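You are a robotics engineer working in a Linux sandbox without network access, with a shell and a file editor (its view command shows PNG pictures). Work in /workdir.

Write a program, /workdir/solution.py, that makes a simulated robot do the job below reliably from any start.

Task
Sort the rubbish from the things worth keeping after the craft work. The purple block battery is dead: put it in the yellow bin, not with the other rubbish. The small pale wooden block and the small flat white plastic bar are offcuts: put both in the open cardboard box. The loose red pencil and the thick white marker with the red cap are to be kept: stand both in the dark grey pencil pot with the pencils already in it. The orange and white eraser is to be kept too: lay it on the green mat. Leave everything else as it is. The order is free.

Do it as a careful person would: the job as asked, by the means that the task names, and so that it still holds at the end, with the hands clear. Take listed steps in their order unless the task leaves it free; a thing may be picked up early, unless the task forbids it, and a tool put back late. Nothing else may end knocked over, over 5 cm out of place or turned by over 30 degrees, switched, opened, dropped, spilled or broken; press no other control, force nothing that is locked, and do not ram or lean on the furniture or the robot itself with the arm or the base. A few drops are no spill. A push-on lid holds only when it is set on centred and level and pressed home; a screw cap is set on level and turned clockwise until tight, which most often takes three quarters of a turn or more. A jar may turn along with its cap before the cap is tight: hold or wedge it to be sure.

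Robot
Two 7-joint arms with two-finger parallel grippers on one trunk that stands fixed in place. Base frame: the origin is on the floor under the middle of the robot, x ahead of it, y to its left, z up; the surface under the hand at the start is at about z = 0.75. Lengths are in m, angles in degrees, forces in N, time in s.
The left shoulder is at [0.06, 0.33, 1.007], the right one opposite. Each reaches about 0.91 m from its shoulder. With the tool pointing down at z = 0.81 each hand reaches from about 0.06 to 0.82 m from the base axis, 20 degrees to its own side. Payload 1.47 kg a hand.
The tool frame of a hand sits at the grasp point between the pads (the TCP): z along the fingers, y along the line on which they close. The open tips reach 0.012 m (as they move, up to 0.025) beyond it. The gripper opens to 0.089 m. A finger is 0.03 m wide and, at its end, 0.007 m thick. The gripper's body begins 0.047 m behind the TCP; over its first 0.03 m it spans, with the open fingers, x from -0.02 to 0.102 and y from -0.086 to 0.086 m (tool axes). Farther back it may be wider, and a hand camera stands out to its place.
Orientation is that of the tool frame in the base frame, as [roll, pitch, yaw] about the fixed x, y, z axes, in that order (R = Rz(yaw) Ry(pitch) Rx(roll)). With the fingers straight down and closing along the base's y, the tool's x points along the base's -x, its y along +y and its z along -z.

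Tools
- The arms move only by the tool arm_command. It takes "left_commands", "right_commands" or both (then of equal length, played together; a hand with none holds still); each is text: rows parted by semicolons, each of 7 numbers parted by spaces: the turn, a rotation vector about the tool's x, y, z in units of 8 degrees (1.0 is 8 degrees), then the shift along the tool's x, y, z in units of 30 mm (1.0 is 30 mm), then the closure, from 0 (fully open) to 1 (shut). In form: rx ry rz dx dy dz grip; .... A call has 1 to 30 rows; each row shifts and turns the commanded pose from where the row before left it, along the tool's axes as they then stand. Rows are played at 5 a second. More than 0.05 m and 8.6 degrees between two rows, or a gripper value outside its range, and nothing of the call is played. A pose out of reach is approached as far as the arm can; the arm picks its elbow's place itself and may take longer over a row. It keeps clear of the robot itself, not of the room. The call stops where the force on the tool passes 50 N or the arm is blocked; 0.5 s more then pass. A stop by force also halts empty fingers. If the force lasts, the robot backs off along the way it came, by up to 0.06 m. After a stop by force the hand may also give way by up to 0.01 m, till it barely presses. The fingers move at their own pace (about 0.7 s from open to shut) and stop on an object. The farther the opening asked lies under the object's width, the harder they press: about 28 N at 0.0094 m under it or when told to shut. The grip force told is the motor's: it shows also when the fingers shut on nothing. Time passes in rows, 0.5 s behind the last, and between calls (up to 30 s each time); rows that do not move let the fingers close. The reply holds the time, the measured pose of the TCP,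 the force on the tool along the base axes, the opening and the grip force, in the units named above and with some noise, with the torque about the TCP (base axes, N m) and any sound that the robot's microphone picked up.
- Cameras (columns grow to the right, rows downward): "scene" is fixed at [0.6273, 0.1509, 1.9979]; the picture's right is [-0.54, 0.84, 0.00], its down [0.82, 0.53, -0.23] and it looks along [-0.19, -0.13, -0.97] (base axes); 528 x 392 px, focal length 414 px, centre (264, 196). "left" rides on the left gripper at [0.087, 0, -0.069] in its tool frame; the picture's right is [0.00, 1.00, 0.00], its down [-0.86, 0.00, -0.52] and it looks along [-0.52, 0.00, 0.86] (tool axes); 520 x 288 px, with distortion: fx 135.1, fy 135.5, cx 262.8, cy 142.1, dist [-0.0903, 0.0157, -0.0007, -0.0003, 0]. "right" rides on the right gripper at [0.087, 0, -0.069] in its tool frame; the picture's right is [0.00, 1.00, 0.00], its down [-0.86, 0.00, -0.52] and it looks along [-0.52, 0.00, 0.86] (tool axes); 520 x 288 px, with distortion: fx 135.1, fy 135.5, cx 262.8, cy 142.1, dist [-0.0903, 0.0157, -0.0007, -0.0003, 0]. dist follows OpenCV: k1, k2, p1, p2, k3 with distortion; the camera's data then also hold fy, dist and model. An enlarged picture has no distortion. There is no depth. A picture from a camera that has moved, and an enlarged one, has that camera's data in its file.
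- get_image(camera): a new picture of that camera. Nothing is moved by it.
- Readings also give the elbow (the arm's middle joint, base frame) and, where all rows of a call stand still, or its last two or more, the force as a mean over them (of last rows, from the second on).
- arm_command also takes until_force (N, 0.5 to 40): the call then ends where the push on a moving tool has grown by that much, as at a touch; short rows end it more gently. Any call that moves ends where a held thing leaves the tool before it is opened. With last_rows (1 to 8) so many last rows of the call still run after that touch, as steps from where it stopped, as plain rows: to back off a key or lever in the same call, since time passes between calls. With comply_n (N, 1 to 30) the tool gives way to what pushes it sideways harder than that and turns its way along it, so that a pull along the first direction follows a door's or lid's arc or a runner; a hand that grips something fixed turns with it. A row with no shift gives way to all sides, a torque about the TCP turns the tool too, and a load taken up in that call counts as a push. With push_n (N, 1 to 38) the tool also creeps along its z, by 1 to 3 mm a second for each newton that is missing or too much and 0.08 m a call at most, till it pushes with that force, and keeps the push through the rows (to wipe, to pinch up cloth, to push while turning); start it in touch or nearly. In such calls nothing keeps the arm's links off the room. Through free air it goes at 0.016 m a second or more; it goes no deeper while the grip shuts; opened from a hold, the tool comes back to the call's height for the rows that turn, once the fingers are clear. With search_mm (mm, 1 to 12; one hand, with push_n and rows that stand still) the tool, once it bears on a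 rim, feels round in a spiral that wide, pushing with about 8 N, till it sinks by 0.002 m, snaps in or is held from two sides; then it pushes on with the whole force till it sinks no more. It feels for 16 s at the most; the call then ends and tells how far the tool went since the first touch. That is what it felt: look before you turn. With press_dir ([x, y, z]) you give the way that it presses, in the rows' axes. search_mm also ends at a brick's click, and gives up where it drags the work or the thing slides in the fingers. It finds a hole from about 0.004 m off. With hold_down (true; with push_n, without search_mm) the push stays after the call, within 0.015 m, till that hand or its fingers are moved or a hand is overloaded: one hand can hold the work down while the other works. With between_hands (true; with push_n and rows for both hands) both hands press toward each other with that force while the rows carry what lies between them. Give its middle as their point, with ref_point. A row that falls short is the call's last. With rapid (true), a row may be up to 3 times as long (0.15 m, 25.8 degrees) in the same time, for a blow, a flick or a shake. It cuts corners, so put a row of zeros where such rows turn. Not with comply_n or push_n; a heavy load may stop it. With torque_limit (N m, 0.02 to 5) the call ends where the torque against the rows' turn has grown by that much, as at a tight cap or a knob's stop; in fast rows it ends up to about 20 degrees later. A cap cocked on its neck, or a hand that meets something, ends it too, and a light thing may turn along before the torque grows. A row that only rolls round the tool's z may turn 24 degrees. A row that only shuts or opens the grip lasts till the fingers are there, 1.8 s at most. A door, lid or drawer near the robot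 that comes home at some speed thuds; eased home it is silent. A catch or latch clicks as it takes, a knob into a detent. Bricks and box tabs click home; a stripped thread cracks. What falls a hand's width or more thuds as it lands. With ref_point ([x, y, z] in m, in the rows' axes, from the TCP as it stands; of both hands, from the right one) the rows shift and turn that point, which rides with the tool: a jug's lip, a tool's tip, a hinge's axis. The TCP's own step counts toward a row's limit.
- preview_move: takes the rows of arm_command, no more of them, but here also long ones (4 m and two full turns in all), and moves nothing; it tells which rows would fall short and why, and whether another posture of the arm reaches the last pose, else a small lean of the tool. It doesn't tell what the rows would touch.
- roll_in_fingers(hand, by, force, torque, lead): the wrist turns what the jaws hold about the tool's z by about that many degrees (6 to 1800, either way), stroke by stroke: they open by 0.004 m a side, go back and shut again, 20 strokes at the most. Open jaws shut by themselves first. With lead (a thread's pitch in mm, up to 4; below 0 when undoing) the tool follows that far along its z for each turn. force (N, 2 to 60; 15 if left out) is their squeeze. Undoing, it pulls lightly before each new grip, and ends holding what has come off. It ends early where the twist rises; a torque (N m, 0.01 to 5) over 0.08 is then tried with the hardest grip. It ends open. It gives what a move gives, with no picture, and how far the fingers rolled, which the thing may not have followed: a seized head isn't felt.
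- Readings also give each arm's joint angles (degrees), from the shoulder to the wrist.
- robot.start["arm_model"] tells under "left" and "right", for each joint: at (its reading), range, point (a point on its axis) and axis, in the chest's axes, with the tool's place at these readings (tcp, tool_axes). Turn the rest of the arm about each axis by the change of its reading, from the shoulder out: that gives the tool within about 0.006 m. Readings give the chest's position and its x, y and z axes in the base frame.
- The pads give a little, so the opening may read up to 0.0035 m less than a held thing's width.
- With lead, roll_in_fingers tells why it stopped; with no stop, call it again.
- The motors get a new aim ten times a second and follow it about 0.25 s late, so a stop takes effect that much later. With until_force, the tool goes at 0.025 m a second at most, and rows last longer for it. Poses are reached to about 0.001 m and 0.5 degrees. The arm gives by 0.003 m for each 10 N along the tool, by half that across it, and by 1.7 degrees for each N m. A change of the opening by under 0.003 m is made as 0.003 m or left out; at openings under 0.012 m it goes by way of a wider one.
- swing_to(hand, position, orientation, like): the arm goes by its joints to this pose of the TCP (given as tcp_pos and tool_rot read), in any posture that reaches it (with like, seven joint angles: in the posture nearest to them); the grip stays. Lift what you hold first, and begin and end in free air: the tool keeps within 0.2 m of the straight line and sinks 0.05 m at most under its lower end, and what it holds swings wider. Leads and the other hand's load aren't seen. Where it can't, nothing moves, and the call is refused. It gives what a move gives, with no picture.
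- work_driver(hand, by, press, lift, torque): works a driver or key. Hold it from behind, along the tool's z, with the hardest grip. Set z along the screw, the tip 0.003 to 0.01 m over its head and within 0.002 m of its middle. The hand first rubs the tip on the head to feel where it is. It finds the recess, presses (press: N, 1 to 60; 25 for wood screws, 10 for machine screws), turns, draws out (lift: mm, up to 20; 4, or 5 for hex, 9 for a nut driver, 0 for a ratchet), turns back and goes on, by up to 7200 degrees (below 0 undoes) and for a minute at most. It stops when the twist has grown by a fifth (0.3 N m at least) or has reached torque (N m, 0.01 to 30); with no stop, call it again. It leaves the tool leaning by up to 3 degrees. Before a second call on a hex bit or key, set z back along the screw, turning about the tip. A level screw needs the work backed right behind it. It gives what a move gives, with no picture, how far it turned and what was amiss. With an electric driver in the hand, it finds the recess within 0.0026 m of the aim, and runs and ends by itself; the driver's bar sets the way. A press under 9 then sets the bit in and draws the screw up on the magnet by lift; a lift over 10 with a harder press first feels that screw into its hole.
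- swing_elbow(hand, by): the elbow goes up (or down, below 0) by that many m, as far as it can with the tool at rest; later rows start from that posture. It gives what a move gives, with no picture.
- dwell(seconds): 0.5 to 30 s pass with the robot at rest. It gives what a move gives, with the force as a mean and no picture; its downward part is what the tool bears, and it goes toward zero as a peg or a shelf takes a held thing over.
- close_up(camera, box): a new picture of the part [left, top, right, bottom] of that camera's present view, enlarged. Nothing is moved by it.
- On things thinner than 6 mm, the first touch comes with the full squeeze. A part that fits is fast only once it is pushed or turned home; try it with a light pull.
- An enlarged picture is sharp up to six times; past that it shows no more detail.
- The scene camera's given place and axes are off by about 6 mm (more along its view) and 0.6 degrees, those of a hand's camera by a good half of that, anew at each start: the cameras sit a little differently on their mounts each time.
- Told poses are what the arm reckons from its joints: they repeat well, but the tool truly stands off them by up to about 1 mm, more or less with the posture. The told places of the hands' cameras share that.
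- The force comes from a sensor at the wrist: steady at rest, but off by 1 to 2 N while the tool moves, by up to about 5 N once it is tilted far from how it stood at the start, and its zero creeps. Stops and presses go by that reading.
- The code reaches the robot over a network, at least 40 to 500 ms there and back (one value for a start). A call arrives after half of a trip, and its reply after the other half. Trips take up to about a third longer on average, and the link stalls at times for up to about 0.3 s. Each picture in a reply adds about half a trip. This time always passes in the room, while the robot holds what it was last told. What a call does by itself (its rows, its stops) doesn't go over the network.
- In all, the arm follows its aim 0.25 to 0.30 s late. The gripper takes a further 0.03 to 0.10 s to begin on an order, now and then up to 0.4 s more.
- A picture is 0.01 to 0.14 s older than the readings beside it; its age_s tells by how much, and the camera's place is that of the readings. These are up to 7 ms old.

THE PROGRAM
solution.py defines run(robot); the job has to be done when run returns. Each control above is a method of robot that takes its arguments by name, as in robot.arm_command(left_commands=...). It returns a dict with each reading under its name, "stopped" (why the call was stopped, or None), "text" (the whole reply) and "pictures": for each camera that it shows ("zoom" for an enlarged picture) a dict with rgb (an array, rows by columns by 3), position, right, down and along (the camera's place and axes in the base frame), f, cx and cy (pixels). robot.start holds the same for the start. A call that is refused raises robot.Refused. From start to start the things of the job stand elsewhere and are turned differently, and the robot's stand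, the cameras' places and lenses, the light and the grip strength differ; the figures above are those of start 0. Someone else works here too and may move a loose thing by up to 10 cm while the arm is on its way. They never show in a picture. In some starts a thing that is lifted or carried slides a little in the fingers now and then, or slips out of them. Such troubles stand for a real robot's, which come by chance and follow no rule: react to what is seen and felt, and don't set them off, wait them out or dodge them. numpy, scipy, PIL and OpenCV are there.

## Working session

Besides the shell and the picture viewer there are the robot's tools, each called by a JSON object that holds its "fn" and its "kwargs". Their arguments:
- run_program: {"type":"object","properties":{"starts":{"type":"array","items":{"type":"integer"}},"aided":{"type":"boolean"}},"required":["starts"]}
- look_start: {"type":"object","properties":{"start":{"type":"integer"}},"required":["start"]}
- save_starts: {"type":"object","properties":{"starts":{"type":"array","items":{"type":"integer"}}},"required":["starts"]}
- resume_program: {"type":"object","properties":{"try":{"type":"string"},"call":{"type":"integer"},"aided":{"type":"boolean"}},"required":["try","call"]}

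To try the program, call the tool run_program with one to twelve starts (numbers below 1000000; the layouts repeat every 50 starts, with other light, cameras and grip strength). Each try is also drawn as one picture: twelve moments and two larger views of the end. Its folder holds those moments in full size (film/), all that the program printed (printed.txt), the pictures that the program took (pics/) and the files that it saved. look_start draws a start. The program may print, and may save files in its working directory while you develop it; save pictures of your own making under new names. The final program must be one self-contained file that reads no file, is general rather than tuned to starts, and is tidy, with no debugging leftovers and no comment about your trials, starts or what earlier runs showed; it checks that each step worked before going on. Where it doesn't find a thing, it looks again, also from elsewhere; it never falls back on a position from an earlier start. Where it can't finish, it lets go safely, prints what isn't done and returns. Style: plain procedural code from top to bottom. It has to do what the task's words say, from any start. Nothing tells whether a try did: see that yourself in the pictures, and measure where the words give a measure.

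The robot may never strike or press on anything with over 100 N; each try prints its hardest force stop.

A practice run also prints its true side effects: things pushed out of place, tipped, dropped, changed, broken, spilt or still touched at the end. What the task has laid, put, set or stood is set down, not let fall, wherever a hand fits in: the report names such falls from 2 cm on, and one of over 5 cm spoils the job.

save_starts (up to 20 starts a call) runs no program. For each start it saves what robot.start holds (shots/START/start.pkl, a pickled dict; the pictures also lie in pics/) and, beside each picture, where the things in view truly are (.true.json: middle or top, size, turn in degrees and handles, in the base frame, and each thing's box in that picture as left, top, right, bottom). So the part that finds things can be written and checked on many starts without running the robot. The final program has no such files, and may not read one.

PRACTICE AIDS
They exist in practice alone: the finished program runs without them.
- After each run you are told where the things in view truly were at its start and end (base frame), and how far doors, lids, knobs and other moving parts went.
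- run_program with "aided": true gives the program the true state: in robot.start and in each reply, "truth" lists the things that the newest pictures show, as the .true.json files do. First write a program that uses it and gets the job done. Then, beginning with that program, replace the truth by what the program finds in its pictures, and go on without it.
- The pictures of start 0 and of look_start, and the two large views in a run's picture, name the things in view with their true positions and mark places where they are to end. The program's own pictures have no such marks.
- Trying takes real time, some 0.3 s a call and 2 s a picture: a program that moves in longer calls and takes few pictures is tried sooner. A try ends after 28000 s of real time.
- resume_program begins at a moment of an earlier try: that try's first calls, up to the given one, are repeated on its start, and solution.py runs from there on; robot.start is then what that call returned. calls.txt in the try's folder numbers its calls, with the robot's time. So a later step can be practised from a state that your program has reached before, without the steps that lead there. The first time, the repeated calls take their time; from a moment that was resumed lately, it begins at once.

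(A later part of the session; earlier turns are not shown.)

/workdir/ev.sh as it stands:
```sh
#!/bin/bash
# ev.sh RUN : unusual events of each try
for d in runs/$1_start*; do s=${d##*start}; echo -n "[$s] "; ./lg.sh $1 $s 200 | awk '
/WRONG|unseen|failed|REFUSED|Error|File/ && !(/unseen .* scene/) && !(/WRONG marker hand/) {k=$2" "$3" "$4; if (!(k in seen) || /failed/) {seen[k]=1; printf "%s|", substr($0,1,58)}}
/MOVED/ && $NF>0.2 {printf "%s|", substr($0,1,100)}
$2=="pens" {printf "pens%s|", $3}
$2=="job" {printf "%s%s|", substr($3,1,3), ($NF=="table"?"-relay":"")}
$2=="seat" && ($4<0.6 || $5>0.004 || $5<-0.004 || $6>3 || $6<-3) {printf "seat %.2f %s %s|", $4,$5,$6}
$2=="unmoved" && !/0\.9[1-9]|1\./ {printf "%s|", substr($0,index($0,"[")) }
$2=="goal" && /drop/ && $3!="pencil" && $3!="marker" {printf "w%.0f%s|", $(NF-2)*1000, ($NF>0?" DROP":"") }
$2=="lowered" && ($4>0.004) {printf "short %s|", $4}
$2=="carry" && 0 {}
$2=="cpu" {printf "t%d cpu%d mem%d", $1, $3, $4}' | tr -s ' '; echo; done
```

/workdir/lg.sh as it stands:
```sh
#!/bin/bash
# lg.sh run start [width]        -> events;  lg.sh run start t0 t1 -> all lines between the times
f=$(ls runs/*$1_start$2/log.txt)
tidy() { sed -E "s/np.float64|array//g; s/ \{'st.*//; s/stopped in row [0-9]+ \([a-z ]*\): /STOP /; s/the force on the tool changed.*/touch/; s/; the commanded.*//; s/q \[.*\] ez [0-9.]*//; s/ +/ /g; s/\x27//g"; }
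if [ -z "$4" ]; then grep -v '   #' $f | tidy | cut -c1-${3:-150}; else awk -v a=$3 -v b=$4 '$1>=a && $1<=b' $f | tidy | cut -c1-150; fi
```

{"fn": "run_program", "kwargs": {"starts": [28,29,30,31,32,34], "aided": true}}

```text
start 28: the program ran to its end; ended at 754 s after 340 calls; force stops 0; side effects: none; picture: runs/022_start28/film.png
truly, at the start (base frame, m): block battery middle [0.336, 0.073, 0.774], turned -109.0 degrees; used battery bin middle [0.419, -0.429, 0.812], turned 20.0 degrees; beech block middle [0.417, -0.226, 0.754], turned 62.0 degrees; open cardboard box middle [0.435, 0.423, 0.82], turned -6.0 degrees; acrylic bar middle [0.7, 0.25, 0.755], turned -90.0 degrees; eraser middle [0.426, -0.084, 0.756], turned 98.0 degrees; craft mat middle [0.866, 0.05, 0.751], turned -90.0 degrees; blunt pencil middle [0.401, 0.142, 0.753], turned 74.0 degrees; pencil pot middle [0.58, 0.1, 0.797], turned -90.0 degrees; marker pen middle [0.578, -0.074, 0.759], turned -112.0 degrees; pencil middle [0.568, 0.117, 0.831], turned 153.0 degrees; pencil middle [0.567, 0.097, 0.82], turned -132.0 degrees; pencil middle [0.576, 0.082, 0.828], turned -76.0 degrees; pencil middle [0.585, 0.115, 0.825], turned 107.0 degrees; pencil middle [0.595, 0.088, 0.83], turned -13.0 degrees; pencil middle [0.6, 0.102, 0.83], turned 38.0 degrees
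truly, at the end (base frame, m): block battery middle [0.441, -0.421, 0.778], turned -159.0 degrees; used battery bin middle [0.419, -0.429, 0.812], turned 20.0 degrees; beech block middle [0.425, 0.384, 0.76], turned 84.0 degrees; open cardboard box middle [0.435, 0.423, 0.82], turned -6.0 degrees; acrylic bar middle [0.434, 0.463, 0.758], turned -96.0 degrees; eraser middle [0.698, 0.281, 0.759], turned 135.0 degrees; craft mat middle [0.866, 0.05, 0.751], turned -90.0 degrees; blunt pencil middle [0.556, 0.108, 0.823], turned -164.0 degrees; pencil pot middle [0.581, 0.1, 0.797], turned -91.0 degrees; marker pen middle [0.597, 0.115, 0.824], turned 34.0 degrees
truly, parts that move: shavings drawer slides from 0 (shut) to 48 (open) mm: -0 at the start, -0 to -0 on the way, -0 at the end; tester button slides from 0 (shut) to 2 (open) mm: -0 at the start, -0 to -0 on the way, -0 at the end; glue gun trigger slides from 0 (shut) to 10 (open) mm: -0 at the start, -0 to -0 on the way, -0 at the end

start 29: the program ran to its end; ended at 643 s after 305 calls; force stops 0; side effects: none; picture: runs/022_start29/film.png
truly, at the start (base frame, m): block battery middle [0.464, -0.015, 0.774], turned 168.0 degrees; used battery bin middle [0.404, -0.267, 0.812], turned 1.0 degrees; beech block middle [0.501, 0.091, 0.754], turned 90.0 degrees; open cardboard box middle [0.421, 0.436, 0.82], turned 169.0 degrees; acrylic bar middle [0.7, 0.3, 0.755], turned -90.0 degrees; eraser middle [0.384, -0.026, 0.756], turned 58.0 degrees; craft mat middle [0.866, 0.1, 0.751], turned -90.0 degrees; blunt pencil middle [0.397, 0.078, 0.753], turned 41.0 degrees; pencil pot middle [0.58, 0.15, 0.797], turned -90.0 degrees; marker pen middle [0.569, -0.088,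 0.759], turned -65.0 degrees; pencil middle [0.568, 0.167, 0.831], turned 153.0 degrees; pencil middle [0.567, 0.147, 0.82], turned -132.0 degrees; pencil middle [0.576, 0.132, 0.828], turned -76.0 degrees; pencil middle [0.585, 0.165, 0.825], turned 107.0 degrees; pencil middle [0.595, 0.138, 0.83], turned -13.0 degrees; pencil middle [0.6, 0.152, 0.83], turned 38.0 degrees
truly, at the end (base frame, m): block battery middle [0.425, -0.269, 0.778], turned 92.0 degrees; used battery bin middle [0.404, -0.267, 0.813], turned 1.0 degrees; beech block middle [0.41, 0.382, 0.76], turned -101.0 degrees; open cardboard box middle [0.421, 0.436, 0.82], turned 169.0 degrees; acrylic bar middle [0.426, 0.47, 0.758], turned -101.0 degrees; eraser middle [0.699, 0.331, 0.759], turned 135.0 degrees; craft mat middle [0.866, 0.1, 0.751], turned -90.0 degrees; blunt pencil middle [0.557, 0.16, 0.823], turned -133.0 degrees; pencil pot middle [0.581, 0.15, 0.797], turned -90.0 degrees; marker pen middle [0.596, 0.166, 0.824], turned -102.0 degrees
truly, parts that move: shavings drawer slides from 0 (shut) to 48 (open) mm: -0 at the start, -0 to -0 on the way, -0 at the end; spare switch button slides from 0 (shut) to 2 (open) mm: -0 at the start, -0 to -0 on the way, -0 at the end; glue gun trigger slides from 0 (shut) to 10 (open) mm: -0 at the start, -0 to -0 on the way, -0 at the end

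start 30: the program ran to its end; ended at 519 s after 273 calls; force stops 0; side effects: none; picture: runs/022_start30/film.png
truly, at the start (base frame, m): block battery middle [0.349, -0.115, 0.774], turned -60.0 degrees; used battery bin middle [0.416, -0.452, 0.812], turned -113.0 degrees; beech block middle [0.52, 0.016, 0.754], turned 92.0 degrees; open cardboard box middle [0.429, 0.457, 0.82], turned -137.0 degrees; acrylic bar middle [0.7, 0.25, 0.755], turned -90.0 degrees; eraser middle [0.408, -0.281, 0.756], turned 118.0 degrees; craft mat middle [0.866, 0.05, 0.751], turned -90.0 degrees; blunt pencil middle [0.414, 0.071, 0.753], turned -115.0 degrees; pencil pot middle [0.58, 0.1, 0.797], turned -90.0 degrees; marker pen middle [0.596, -0.163, 0.759], turned -94.0 degrees; pencil middle [0.568, 0.117, 0.831], turned 153.0 degrees; pencil middle [0.576, 0.082, 0.828], turned -76.0 degrees; pencil middle [0.567, 0.097, 0.82], turned -132.0 degrees; pencil middle [0.585, 0.115, 0.825], turned 107.0 degrees; pencil middle [0.595, 0.088, 0.83], turned -13.0 degrees; pencil middle [0.6, 0.102, 0.83], turned 38.0 degrees
truly, at the end (base frame, m): block battery middle [0.424, -0.434, 0.778], turned -24.0 degrees; used battery bin middle [0.416, -0.452, 0.812], turned -113.0 degrees; beech block middle [0.461, 0.421, 0.76], turned -46.0 degrees; open cardboard box middle [0.429, 0.457, 0.82], turned -137.0 degrees; acrylic bar middle [0.406, 0.479, 0.758], turned -46.0 degrees; eraser middle [0.709, 0.0, 0.759], turned 180.0 degrees; craft mat middle [0.866, 0.05, 0.751], turned -90.0 degrees; blunt pencil middle [0.587, 0.077, 0.823], turned 89.0 degrees; pencil pot middle [0.58, 0.1, 0.797], turned -91.0 degrees; marker pen middle [0.56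, 0.109, 0.822], turned 15.0 degrees
truly, parts that move: shavings drawer slides from 0 (shut) to 48 (open) mm: -0 at the start, -0 to -0 on the way, -0 at the end; glue gun trigger slides from 0 (shut) to 10 (open) mm: -0 at the start, -0 to -0 on the way, -0 at the end

start 31: the program ran to its end; ended at 551 s after 283 calls; force stops 0; side effects: none; picture: runs/022_start31/film.png
truly, at the start (base frame, m): block battery middle [0.542, -0.202, 0.774], turned -120.0 degrees; used battery bin middle [0.446, -0.391, 0.812], turned -5.0 degrees; beech block middle [0.531, -0.137, 0.754], turned 117.0 degrees; open cardboard box middle [0.45, 0.423, 0.82], turned 168.0 degrees; acrylic bar middle [0.7, 0.25, 0.755], turned -90.0 degrees; eraser middle [0.384, -0.064, 0.756], turned 60.0 degrees; craft mat middle [0.866, 0.05, 0.751], turned -90.0 degrees; blunt pencil middle [0.348, 0.12, 0.753], turned 116.0 degrees; pencil pot middle [0.58, 0.1, 0.797], turned -90.0 degrees; marker pen middle [0.524, -0.065, 0.759], turned 175.0 degrees; pencil middle [0.568, 0.117, 0.831], turned 153.0 degrees; pencil middle [0.576, 0.082, 0.828], turned -76.0 degrees; pencil middle [0.567, 0.097, 0.82], turned -132.0 degrees; pencil middle [0.585, 0.115, 0.825], turned 107.0 degrees; pencil middle [0.595, 0.088, 0.83], turned -13.0 degrees; pencil middle [0.6, 0.102, 0.83], turned 38.0 degrees
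truly, at the end (base frame, m): block battery middle [0.464, -0.394, 0.778], turned 174.0 degrees; used battery bin middle [0.446, -0.391, 0.812], turned -5.0 degrees; beech block middle [0.443, 0.381, 0.76], turned 78.0 degrees; open cardboard box middle [0.45, 0.423, 0.82], turned 168.0 degrees; acrylic bar middle [0.459, 0.46, 0.758], turned -102.0 degrees; eraser middle [0.71, 0.281, 0.759], turned 90.0 degrees; craft mat middle [0.866, 0.05, 0.751], turned -90.0 degrees; blunt pencil middle [0.589, 0.076, 0.823], turned 24.0 degrees; pencil pot middle [0.581, 0.1, 0.797], turned -90.0 degrees; marker pen middle [0.564, 0.109, 0.821], turned 57.0 degrees
truly, parts that move: shavings drawer slides from 0 (shut) to 48 (open) mm: -0 at the start, -0 to -0 on the way, -0 at the end; glue gun trigger slides from 0 (shut) to 10 (open) mm: -0 at the start, -0 to -0 on the way, -0 at the end

start 32: the program ran to its end; ended at 639 s after 357 calls; force stops 0; side effects: none; picture: runs/022_start32/film.png
truly, at the start (base frame, m): block battery middle [0.338, -0.129, 0.774], turned -118.0 degrees; used battery bin middle [0.325, -0.524, 0.812], turned 66.0 degrees; beech block middle [0.261, -0.06, 0.754], turned 54.0 degrees; open cardboard box middle [0.315, 0.41, 0.82], turned 80.0 degrees; acrylic bar middle [0.6, 0.2, 0.755], turned -90.0 degrees; eraser middle [0.379, -0.238, 0.756], turned 108.0 degrees; craft mat middle [0.766, 0.0, 0.751], turned -90.0 degrees; blunt pencil middle [0.271, 0.071, 0.753], turned -18.0 degrees; pencil pot middle [0.48, 0.05, 0.797], turned -90.0 degrees; marker pen middle [0.516, -0.203, 0.759], turned 78.0 degrees; pencil middle [0.468, 0.067, 0.831], turned 153.0 degrees; pencil middle [0.476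, 0.032, 0.828], turned -76.0 degrees; pencil middle [0.485, 0.065, 0.825], turned 107.0 degrees; pencil middle [0.495, 0.038, 0.83], turned -13.0 degrees; pencil middle [0.467, 0.047, 0.82], turned -132.0 degrees; pencil middle [0.5, 0.052, 0.83], turned 38.0 degrees
truly, at the end (base frame, m): block battery middle [0.333, -0.506, 0.778], turned -115.0 degrees; used battery bin middle [0.325, -0.524, 0.812], turned 66.0 degrees; beech block middle [0.262, 0.42, 0.76], turned 171.0 degrees; open cardboard box middle [0.315, 0.411, 0.82], turned 80.0 degrees; acrylic bar middle [0.349, 0.406, 0.758], turned 156.0 degrees; eraser middle [0.61, -0.059, 0.759], turned 135.0 degrees; craft mat middle [0.766, 0.0, 0.751], turned -90.0 degrees; blunt pencil middle [0.486, 0.028, 0.823], turned 44.0 degrees; pencil pot middle [0.481, 0.05, 0.797], turned -90.0 degrees; marker pen middle [0.498, 0.065, 0.822], turned 121.0 degrees
truly, parts that move: shavings drawer slides from 0 (shut) to 48 (open) mm: -0 at the start, -0 to -0 on the way, -0 at the end; glue gun trigger slides from 0 (shut) to 10 (open) mm: -0 at the start, -0 to -0 on the way, -0 at the end

start 34: the program ran to its end; ended at 529 s after 262 calls; force stops 0; side effects: none; picture: runs/022_start34/film.png
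truly, at the start (base frame, m): block battery middle [0.222, 0.079, 0.774], turned -109.0 degrees; used battery bin middle [0.33, -0.387, 0.812], turned 75.0 degrees; beech block middle [0.413, 0.225, 0.754], turned -21.0 degrees; open cardboard box middle [0.334, 0.48, 0.82], turned 108.0 degrees; acrylic bar middle [0.6, 0.3, 0.755], turned -90.0 degrees; eraser middle [0.311, -0.041, 0.756], turned -52.0 degrees; craft mat middle [0.766, 0.1, 0.751], turned -90.0 degrees; blunt pencil middle [0.269, 0.175, 0.753], turned -70.0 degrees; pencil pot middle [0.48, 0.15, 0.797], turned -90.0 degrees; marker pen middle [0.372, 0.076, 0.759], turned -79.0 degrees; pencil middle [0.468, 0.167, 0.831], turned 153.0 degrees; pencil middle [0.485, 0.165, 0.825], turned 107.0 degrees; pencil middle [0.467, 0.147, 0.82], turned -132.0 degrees; pencil middle [0.5, 0.152, 0.83], turned 38.0 degrees; pencil middle [0.476, 0.132, 0.828], turned -76.0 degrees; pencil middle [0.495, 0.138, 0.83], turned -13.0 degrees
truly, at the end (base frame, m): block battery middle [0.338, -0.367, 0.778], turned -105.0 degrees; used battery bin middle [0.33, -0.387, 0.812], turned 75.0 degrees; beech block middle [0.384, 0.5, 0.76], turned 33.0 degrees; open cardboard box middle [0.334, 0.48, 0.82], turned 108.0 degrees; acrylic bar middle [0.293, 0.46, 0.758], turned 18.0 degrees; eraser middle [0.609, 0.321, 0.759], turned -45.0 degrees; craft mat middle [0.766, 0.1, 0.751], turned -90.0 degrees; blunt pencil middle [0.468, 0.131, 0.823], turned -99.0 degrees; pencil pot middle [0.481, 0.149, 0.797], turned -90.0 degrees; marker pen middle [0.498, 0.163, 0.822], turned 102.0 degrees
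truly, parts that move: shavings drawer slides from 0 (shut) to 48 (open) mm: -0 at the start, -0 to -0 on the way, -0 at the end; glue gun trigger slides from 0 (shut) to 10 (open) mm: -0 at the start, -0 to -0 on the way, -0 at the end
```

```bash
cd /workdir && ./ev.sh 022
```

```text
[28] pens6|bat|w30|bar|w26|blo|w27|era| 319.6 take failed eraser [ 0.0005 0.0002 -0.0003 -0.0993 |era|mar|pens7|pen-relay|pen| 614.9 MOVED blunt pencil [0.399, 0.068, 0.754] -180.0 -> [0.435, -0.086, 0.753] -157.0 120 hand 0.3| 614.9 deliver failed pencil 0.0|pens7|pen|pens7| 738.0 WRONG block scene 0.64 [-3.9 6. 1.3]|t738 cpu161 mem324
[29] pens6|bat|w30|bar|w25|blo|w28|era|mar-relay|mar|pens7|pen-relay|pen|pens7|t631 cpu142 mem315
[30] pens6|bat|w29|bar|w27|blo|w25|short 0.0047| 209.6 unseen block hand|era|mar-relay|mar|mar|short 0.0885|pens7|pen|pens7|t513 cpu161 mem304
[31] pens6|bat|[0. 0.9 0.82 0.85]|w30|bar|w26|short 0.0059|blo|w27|short 0.0052|era| 250.1 take failed eraser [ 0.0003 0.0001 -0.0007 0.1625 0|era|short 0.0059|mar|short 0.0731|pens7|pen-relay|pen| 510.4 WRONG pot hand 0.14 [ 1.9 -2.4 0. ]|pens7|t545 cpu148 mem304
[32] pens6|bat|w29|short 0.0064|bar|w22| 165.3 deliver failed bar 0.0|bar|w22|blo|w28|short 0.0064|era| 317.0 take failed eraser [ 0.0002 0.0004 -0.0005 0.3196 0|era|mar-relay|mar|pens7|pen-relay| 536.4 deliver failed pencil 0.0|pen|pens6| 632.6 WRONG bar scene 0.95 [-3.5 5.2 -0.5]|t632 cpu163 mem326
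[34] pens6|bat|w29|bar|[0. 0.87 0.59]|w27|blo|w11| 262.4 WRONG block hand 0.89 [ 3.7 0.4 -0.9]|era|mar|pens7|pen|pens7|t519 cpu130 mem306
```

```bash
cd /workdir && ls && cat mk.sh && wc -l p_*.py solution.py && ls runs | tail -30
```

```text
bak
bat.pkl
cal.pkl
data
det.py
e1.py
e2.py
e3.py
e4.py
ed.py
ev.sh
kin.py
lg.sh
lib.py
mk.sh
mlib.py
mont.py
old
p_aid.py
p_det.py
p_dev.py
p_drop.py
p_head.py
p_job.py
p_move.py
p_pic.py
p_see.py
p_tmp.py
pics
potgeo.py
runs
shots
solution.py
start0
t_all.py
t_b.py
t_bat.py
t_c2.py
t_cal.py
t_d1.py
t_det.py
t_e.py
t_h.py
t_k.py
t_m.py
t_p.py
t_pot.py
t_pot2.py
t_q.py
t_q2.py
t_r.py
t_room.py
t_s.py
t_s2.py
t_v.py
t_w.py
t_x.py
tl.py
vis.py
cat p_head.py p_pic.py p_det.py p_see.py p_move.py p_job.py p_dev.py $@ > solution.py
    55 p_aid.py
   292 p_det.py
    53 p_dev.py
    24 p_drop.py
    74 p_head.py
   500 p_job.py
   244 p_move.py
   166 p_pic.py
   241 p_see.py
    12 p_tmp.py
  1570 solution.py
  3231 total
016_start22
017_start17
017_start22
017_start24
018_start12
018_start19
018_start20
018_start23
018_start25
018_start26
019_start0
019_start1
019_start2
019_start3
019_start4
019_start7
020_start10
020_start14
020_start15
020_start21
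020_start27
020_start9
021_start33
021_start39
022_start28
022_start29
022_start30
022_start31
022_start32
022_start34
```

```bash
cd /workdir && cat p_head.py p_pic.py
```

```text
"""Sort the craft table: battery to the bin, offcuts to the box, pens to the pot, eraser to the mat.

A pose is [x, y, z, yaw, tilt, roll] in m and degrees: the tool points down, is turned by yaw, and
is leant by tilt about the line on which its fingers close and by roll across it. A place is [x, y, yaw].
"""
import cv2
import numpy as np
from scipy.optimize import least_squares, minimize
from scipy.spatial.transform import Rotation

TABLE = 0.75
FLOOR = TABLE + 0.003
HIGH = TABLE + 0.25
SIDE = {'left': 1, 'right': -1}
HOME = {'battery': 'bin', 'bar': 'box', 'block': 'box', 'eraser': 'mat', 'marker': 'pot', 'pencil': 'pot'}
HOVER = {'bin': 0.98, 'box': 0.99, 'pot': 1.05, 'mat': 0.95, 'table': 0.98}
PEN_HOLD = {'marker': 0.058, 'pencil': 0.048}
PEN_TILTS = (55, 45)
WORK_AREA = (0.2, 0.72, -0.42, 0.38)
# For each container, the part of the table's plane where the scene camera shows it, and the area of its middle.
STANDING_AREAS = {'box': ((0.08, 0.72, 0, 0.92), (0.25, 0.57, 0.15, 0.7)), 'bin': ((0.08, 0.72, -0.88, 0), None),
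                  'pot': ((0.23, 0.84, -0.22, 0.42), (0.35, 0.72, -0.1, 0.3))}
FULL_WIDTH = 0.089
POT_INSIDE, POT_HEIGHT = 0.0325, 0.095
CONTAINERS = {'bin': ((0.145, 0.23), (0.15, 0.235), 0.125), 'box': ((0.21, 0.25), (0.18, 0.22), 0.14)}

arms = {}
cameras = {}
things = {}
room = {}


def turn(vector):
    return cv2.Rodrigues(np.asarray(vector, float))[0]


def turn_between(a, b):
    return cv2.Rodrigues(a.T @ b)[0].ravel()


def heading(yaw):
    return np.array([np.cos(np.radians(yaw)), np.sin(np.radians(yaw)), 0])


def nearest_turn(yaw, near, period=360):
    return near + (yaw - near + period / 2) % period - period / 2


def frame(pose):
    yaw, tilt, roll = np.radians(pose[3:])
    return turn([0, 0, yaw]) @ turn([0, np.pi + tilt, 0]) @ turn([roll, 0, 0])


def placed(points, place):
    """Points of a thing's own frame (z from the table) in the base frame."""
    return np.asarray(points) @ turn([0, 0, np.radians(place[2])]).T + [place[0], place[1], TABLE]


def raised(pose, by):
    return pose + [0, 0, by, 0, 0, 0]


def around(place, reach):
    return place[0] - reach, place[0] + reach, place[1] - reach, place[1] + reach


def within(points, area):
    return (points[..., 0] > area[0]) & (points[..., 0] < area[1]) & (points[..., 1] > area[2]) & (points[..., 1] < area[3])


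def apart(a, b):
    return np.hypot(a[..., 0] - b[..., 0], a[..., 1] - b[..., 1])


# ---------------------------------------------------------------- pictures

def grid(x0, x1, y0, y1, step, z):
    x, y = np.meshgrid(np.arange(x0, x1, step), np.arange(y0, y1, step), indexing='ij')
    return np.dstack([x, y, np.full_like(x, z)])


def blur(image, sigma):
    return cv2.GaussianBlur(image, (0, 0), sigma)


def ramp(values, low, high):
    return np.clip((values - low) / (high - low), 0, 1).astype(np.float32)


def mounted(picture, fix):
    """The picture with its camera's place and axes put right by a shift and a turn."""
    axes = np.column_stack([picture['right'], picture['down'], picture['along']])
    return dict(picture, eye=picture['position'] + axes @ fix[:3], axes=axes @ turn(fix[3:]))


def project(picture, points):
    rays = (points - picture['eye']) @ picture['axes']
    return rays[..., :2] / np.maximum(rays[..., 2:], 1e-3) * picture['f'] + [picture['cx'], picture['cy']]


def on_level(picture, pixels, z):
    flat = (pixels - [picture['cx'], picture['cy']]) / picture['f']
    rays = np.concatenate([flat, np.ones_like(flat[..., :1])], -1) @ picture['axes'].T
    return picture['eye'] + rays * (z - picture['eye'][2]) / rays[..., 2:]


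def inside(picture, pixels):
    return ((pixels > 1) & (pixels < np.array(picture['rgb'].shape[1::-1]) - 2)).all(-1)


def sample(image, pixels):
    pixels = pixels.astype(np.float32)
    parts = np.array_split(pixels, len(pixels) // 30000 + 1)
    return np.concatenate([cv2.remap(image, part, None, cv2.INTER_LINEAR, borderMode=cv2.BORDER_REPLICATE) for part in parts])


def flatten(pictures, points):
    """The colours at a grid of points, each from the first picture that shows it, and where one does."""
    rgb, seen = np.zeros(points.shape, np.float32), np.zeros(points.shape[:2], bool)
    for rows in (np.s_[first:first + 64] for first in range(0, len(points), 64)):
        for picture in pictures:
            pixels = project(picture, points[rows])
            new = inside(picture, pixels) & ~seen[rows]
            rgb[rows][new] = sample(picture['rgb'], pixels)[new]
            seen[rows] |= new
    return rgb, seen


def pixels_now(robot, camera, points):
    """Where the camera's own, unenlarged picture shows the points at present."""
    lens = robot.start['pictures'][camera]
    axes, eye = np.column_stack([lens['right'], lens['down'], lens['along']]), lens['position']
    if camera in arms:
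        spin = arms[camera]['axes'] @ Rotation.from_euler('xyz', robot.start[camera + '_tool_rot'], degrees=True).as_matrix().T
        axes, eye = spin @ axes, arms[camera]['pose'][:3] + spin @ (eye - robot.start[camera + '_tcp_pos'])
    rays = (points - eye) @ axes
    rays = np.clip(rays[:, :2] / np.maximum(rays[:, 2:], 1e-3), -1.8, 1.8)
    squared = (rays ** 2).sum(1, keepdims=True)
    k1, k2 = lens.get('dist', [0, 0])[:2]
    pixels = rays * (1 + k1 * squared + k2 * squared ** 2) * lens['f'] + [lens['cx'], lens['cy']]
    return np.clip(pixels, 0, lens['rgb'].shape[1::-1])


def enlarged(robot, camera, low, high):
    picture = robot.close_up(camera=camera, box=[int(value) for value in (*low, *high)])['pictures']['zoom']
    return mounted(dict(picture, camera=camera), cameras[camera]['fix'])


def shoot(robot, camera, points):
    """A list with one enlarged picture of the points, empty if the camera doesn't face them."""
    pixels = pixels_now(robot, camera, points)
    low, high = pixels.min(0), pixels.max(0)
    return [enlarged(robot, camera, low, high)] if (high - low).min() > 12 else []


def scene_tiles(robot, area):
    """Enlarged pictures of the scene camera that cover the area, and its whole view."""
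    lens = robot.start['pictures']['scene']
    size = np.array(lens['rgb'].shape[1::-1])
    tile = size * min(1, lens['f'] / 950)
    pixels = pixels_now(robot, 'scene', grid(*area, 0.02, TABLE).reshape(-1, 3))
    low, high = pixels.min(0), pixels.max(0)
    counts = np.ceil((high - low) / tile).astype(int)
    low = np.minimum(low, size - tile)
    starts = [np.linspace(low[k], max(low[k], high[k] - tile[k]), counts[k]) for k in (0, 1)]
    corners = [np.array([left, top]) for left in starts[0] for top in starts[1]]
    return [enlarged(robot, 'scene', corner, corner + tile) for corner in corners
            if ((pixels > corner) & (pixels < corner + tile)).all(1).any()] + [enlarged(robot, 'scene', (0, 0), size)]


def chroma(rgb):
    """Lightness, redness and blueness on a log scale."""
    log = np.log(rgb.astype(np.float32) + 8)
    return log.mean(-1), log[..., 0] - log[..., 1], log[..., 2] - log[..., 1]


def wood_colour(pictures):
    _, red, blue = chroma(np.vstack([picture['rgb'].reshape(-1, 3)[::7] for picture in pictures]))
    wood = (red > 0.03) & (red < 0.45) & (blue < -0.08) & (blue > -0.6)
    return np.median(red[wood]), np.median(blue[wood])


def grain(pictures, points):
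    """The fine pattern of the table's wood at a grid of points, and where there is wood."""
    rgb, seen = flatten(pictures, points)
    log = np.log(blur(rgb, 1.0) + 8)
    warm = (log[..., 0] - log[..., 2] > 0.15) & (log[..., 0] > log[..., 1]) & seen
    even = np.abs(log - np.log(cv2.medianBlur(rgb.astype(np.uint8), 31) + 8.0)).max(2) < 0.25
    wood = cv2.erode((warm & even).astype(np.uint8), np.ones((5, 5))).astype(np.float32)
    grey = log.mean(2)
    return ((grey - blur(grey * wood, 4) / (blur(wood, 4) + 1e-6)) * wood).astype(np.float32), wood


def grain_matches(reference, picture, points, reach, half=24):
    """Pairs of points: where the picture, and where the reference, shows the same patch of wood."""
    pattern, wood = grain([picture], points)
    pairs, margin = [], reach + half
    for i in range(margin, points.shape[0] - margin, 20):
        for j in range(margin, points.shape[1] - margin, 20):
            window = np.s_[i - half:i + half + 1, j - half:j + half + 1]
            if wood[window].mean() < 0.85:
                continue
            match = cv2.matchTemplate(reference[i - margin:i + margin + 1, j - margin:j + margin + 1],
                                      pattern[window], cv2.TM_CCOEFF_NORMED)
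            a, b = np.unravel_index(match.argmax(), match.shape)
            if match[a, b] > 0.45 and min(a, b) > 0 and max(a, b) < 2 * reach:
                fine = [(v[0] - v[2]) / (2 * (v[0] + v[2] - 2 * v[1]) - 1e-9) for v in (match[a - 1:a + 2, b], match[a, b - 1:b + 2])]
                pairs.append([points[i, j], points[i, j] + 0.001 * np.array([a - reach + fine[0], b - reach + fine[1], 0])])
    return np.array(pairs).reshape(-1, 2, 3)


def fit_mounts(tiles, views):
    """Find how the cameras sit on their mounts: all must show the table's grain at the same places.

    Each view also has a small fix of its own, for what the arm's true pose is off its reading.
    """
    points, names = grid(0.18, 0.70, -0.36, 0.36, 0.001, TABLE), ['scene', 'left', 'right']
    spread = np.repeat([[0.008, 0.01]] + [[0.004, 0.006]] * 2 + [[0.0004, 0.0008]] * len(views), 3, 1).ravel()

    def fixed(k, fixes):
        rows = fixes.reshape(-1, 6)
        return mounted(views[k], rows[names.index(views[k]['camera'])] + rows[3 + k])

    def misfit(fixes):
        misses = np.concatenate([on_level(fixed(k, fixes), own, TABLE) - on_level(mounted(tiles[0], fixes[:6]), other, TABLE)
                                 for k, (own, other) in enumerate(links)])[:, :2].ravel() / tolerance
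        return np.r_[np.sign(misses) * np.sqrt(np.log1p(misses ** 2)), fixes / spread]

    fixes = np.zeros(len(spread))
    for reach, tolerance in ((34, 0.003), (4, 0.0006)):
        reference, links = grain([mounted(tile, fixes[:6]) for tile in tiles], points)[0], []
        for k in range(len(views)):
            pairs = grain_matches(reference, fixed(k, fixes), points, reach)
            links.append((project(fixed(k, fixes), pairs[:, 0]), project(mounted(tiles[0], fixes[:6]), pairs[:, 1])))
        fixes = least_squares(misfit, fixes, x_scale=spread).x
    LOG('cal', [len(link[1]) for link in links], np.median(np.abs(misfit(fixes))) * tolerance)
    for name, fix in zip(names, fixes.reshape(-1, 6)):
        cameras[name] = dict(fix=fix, wood=wood_colour([picture for picture in tiles + views if picture['camera'] == name]))
```

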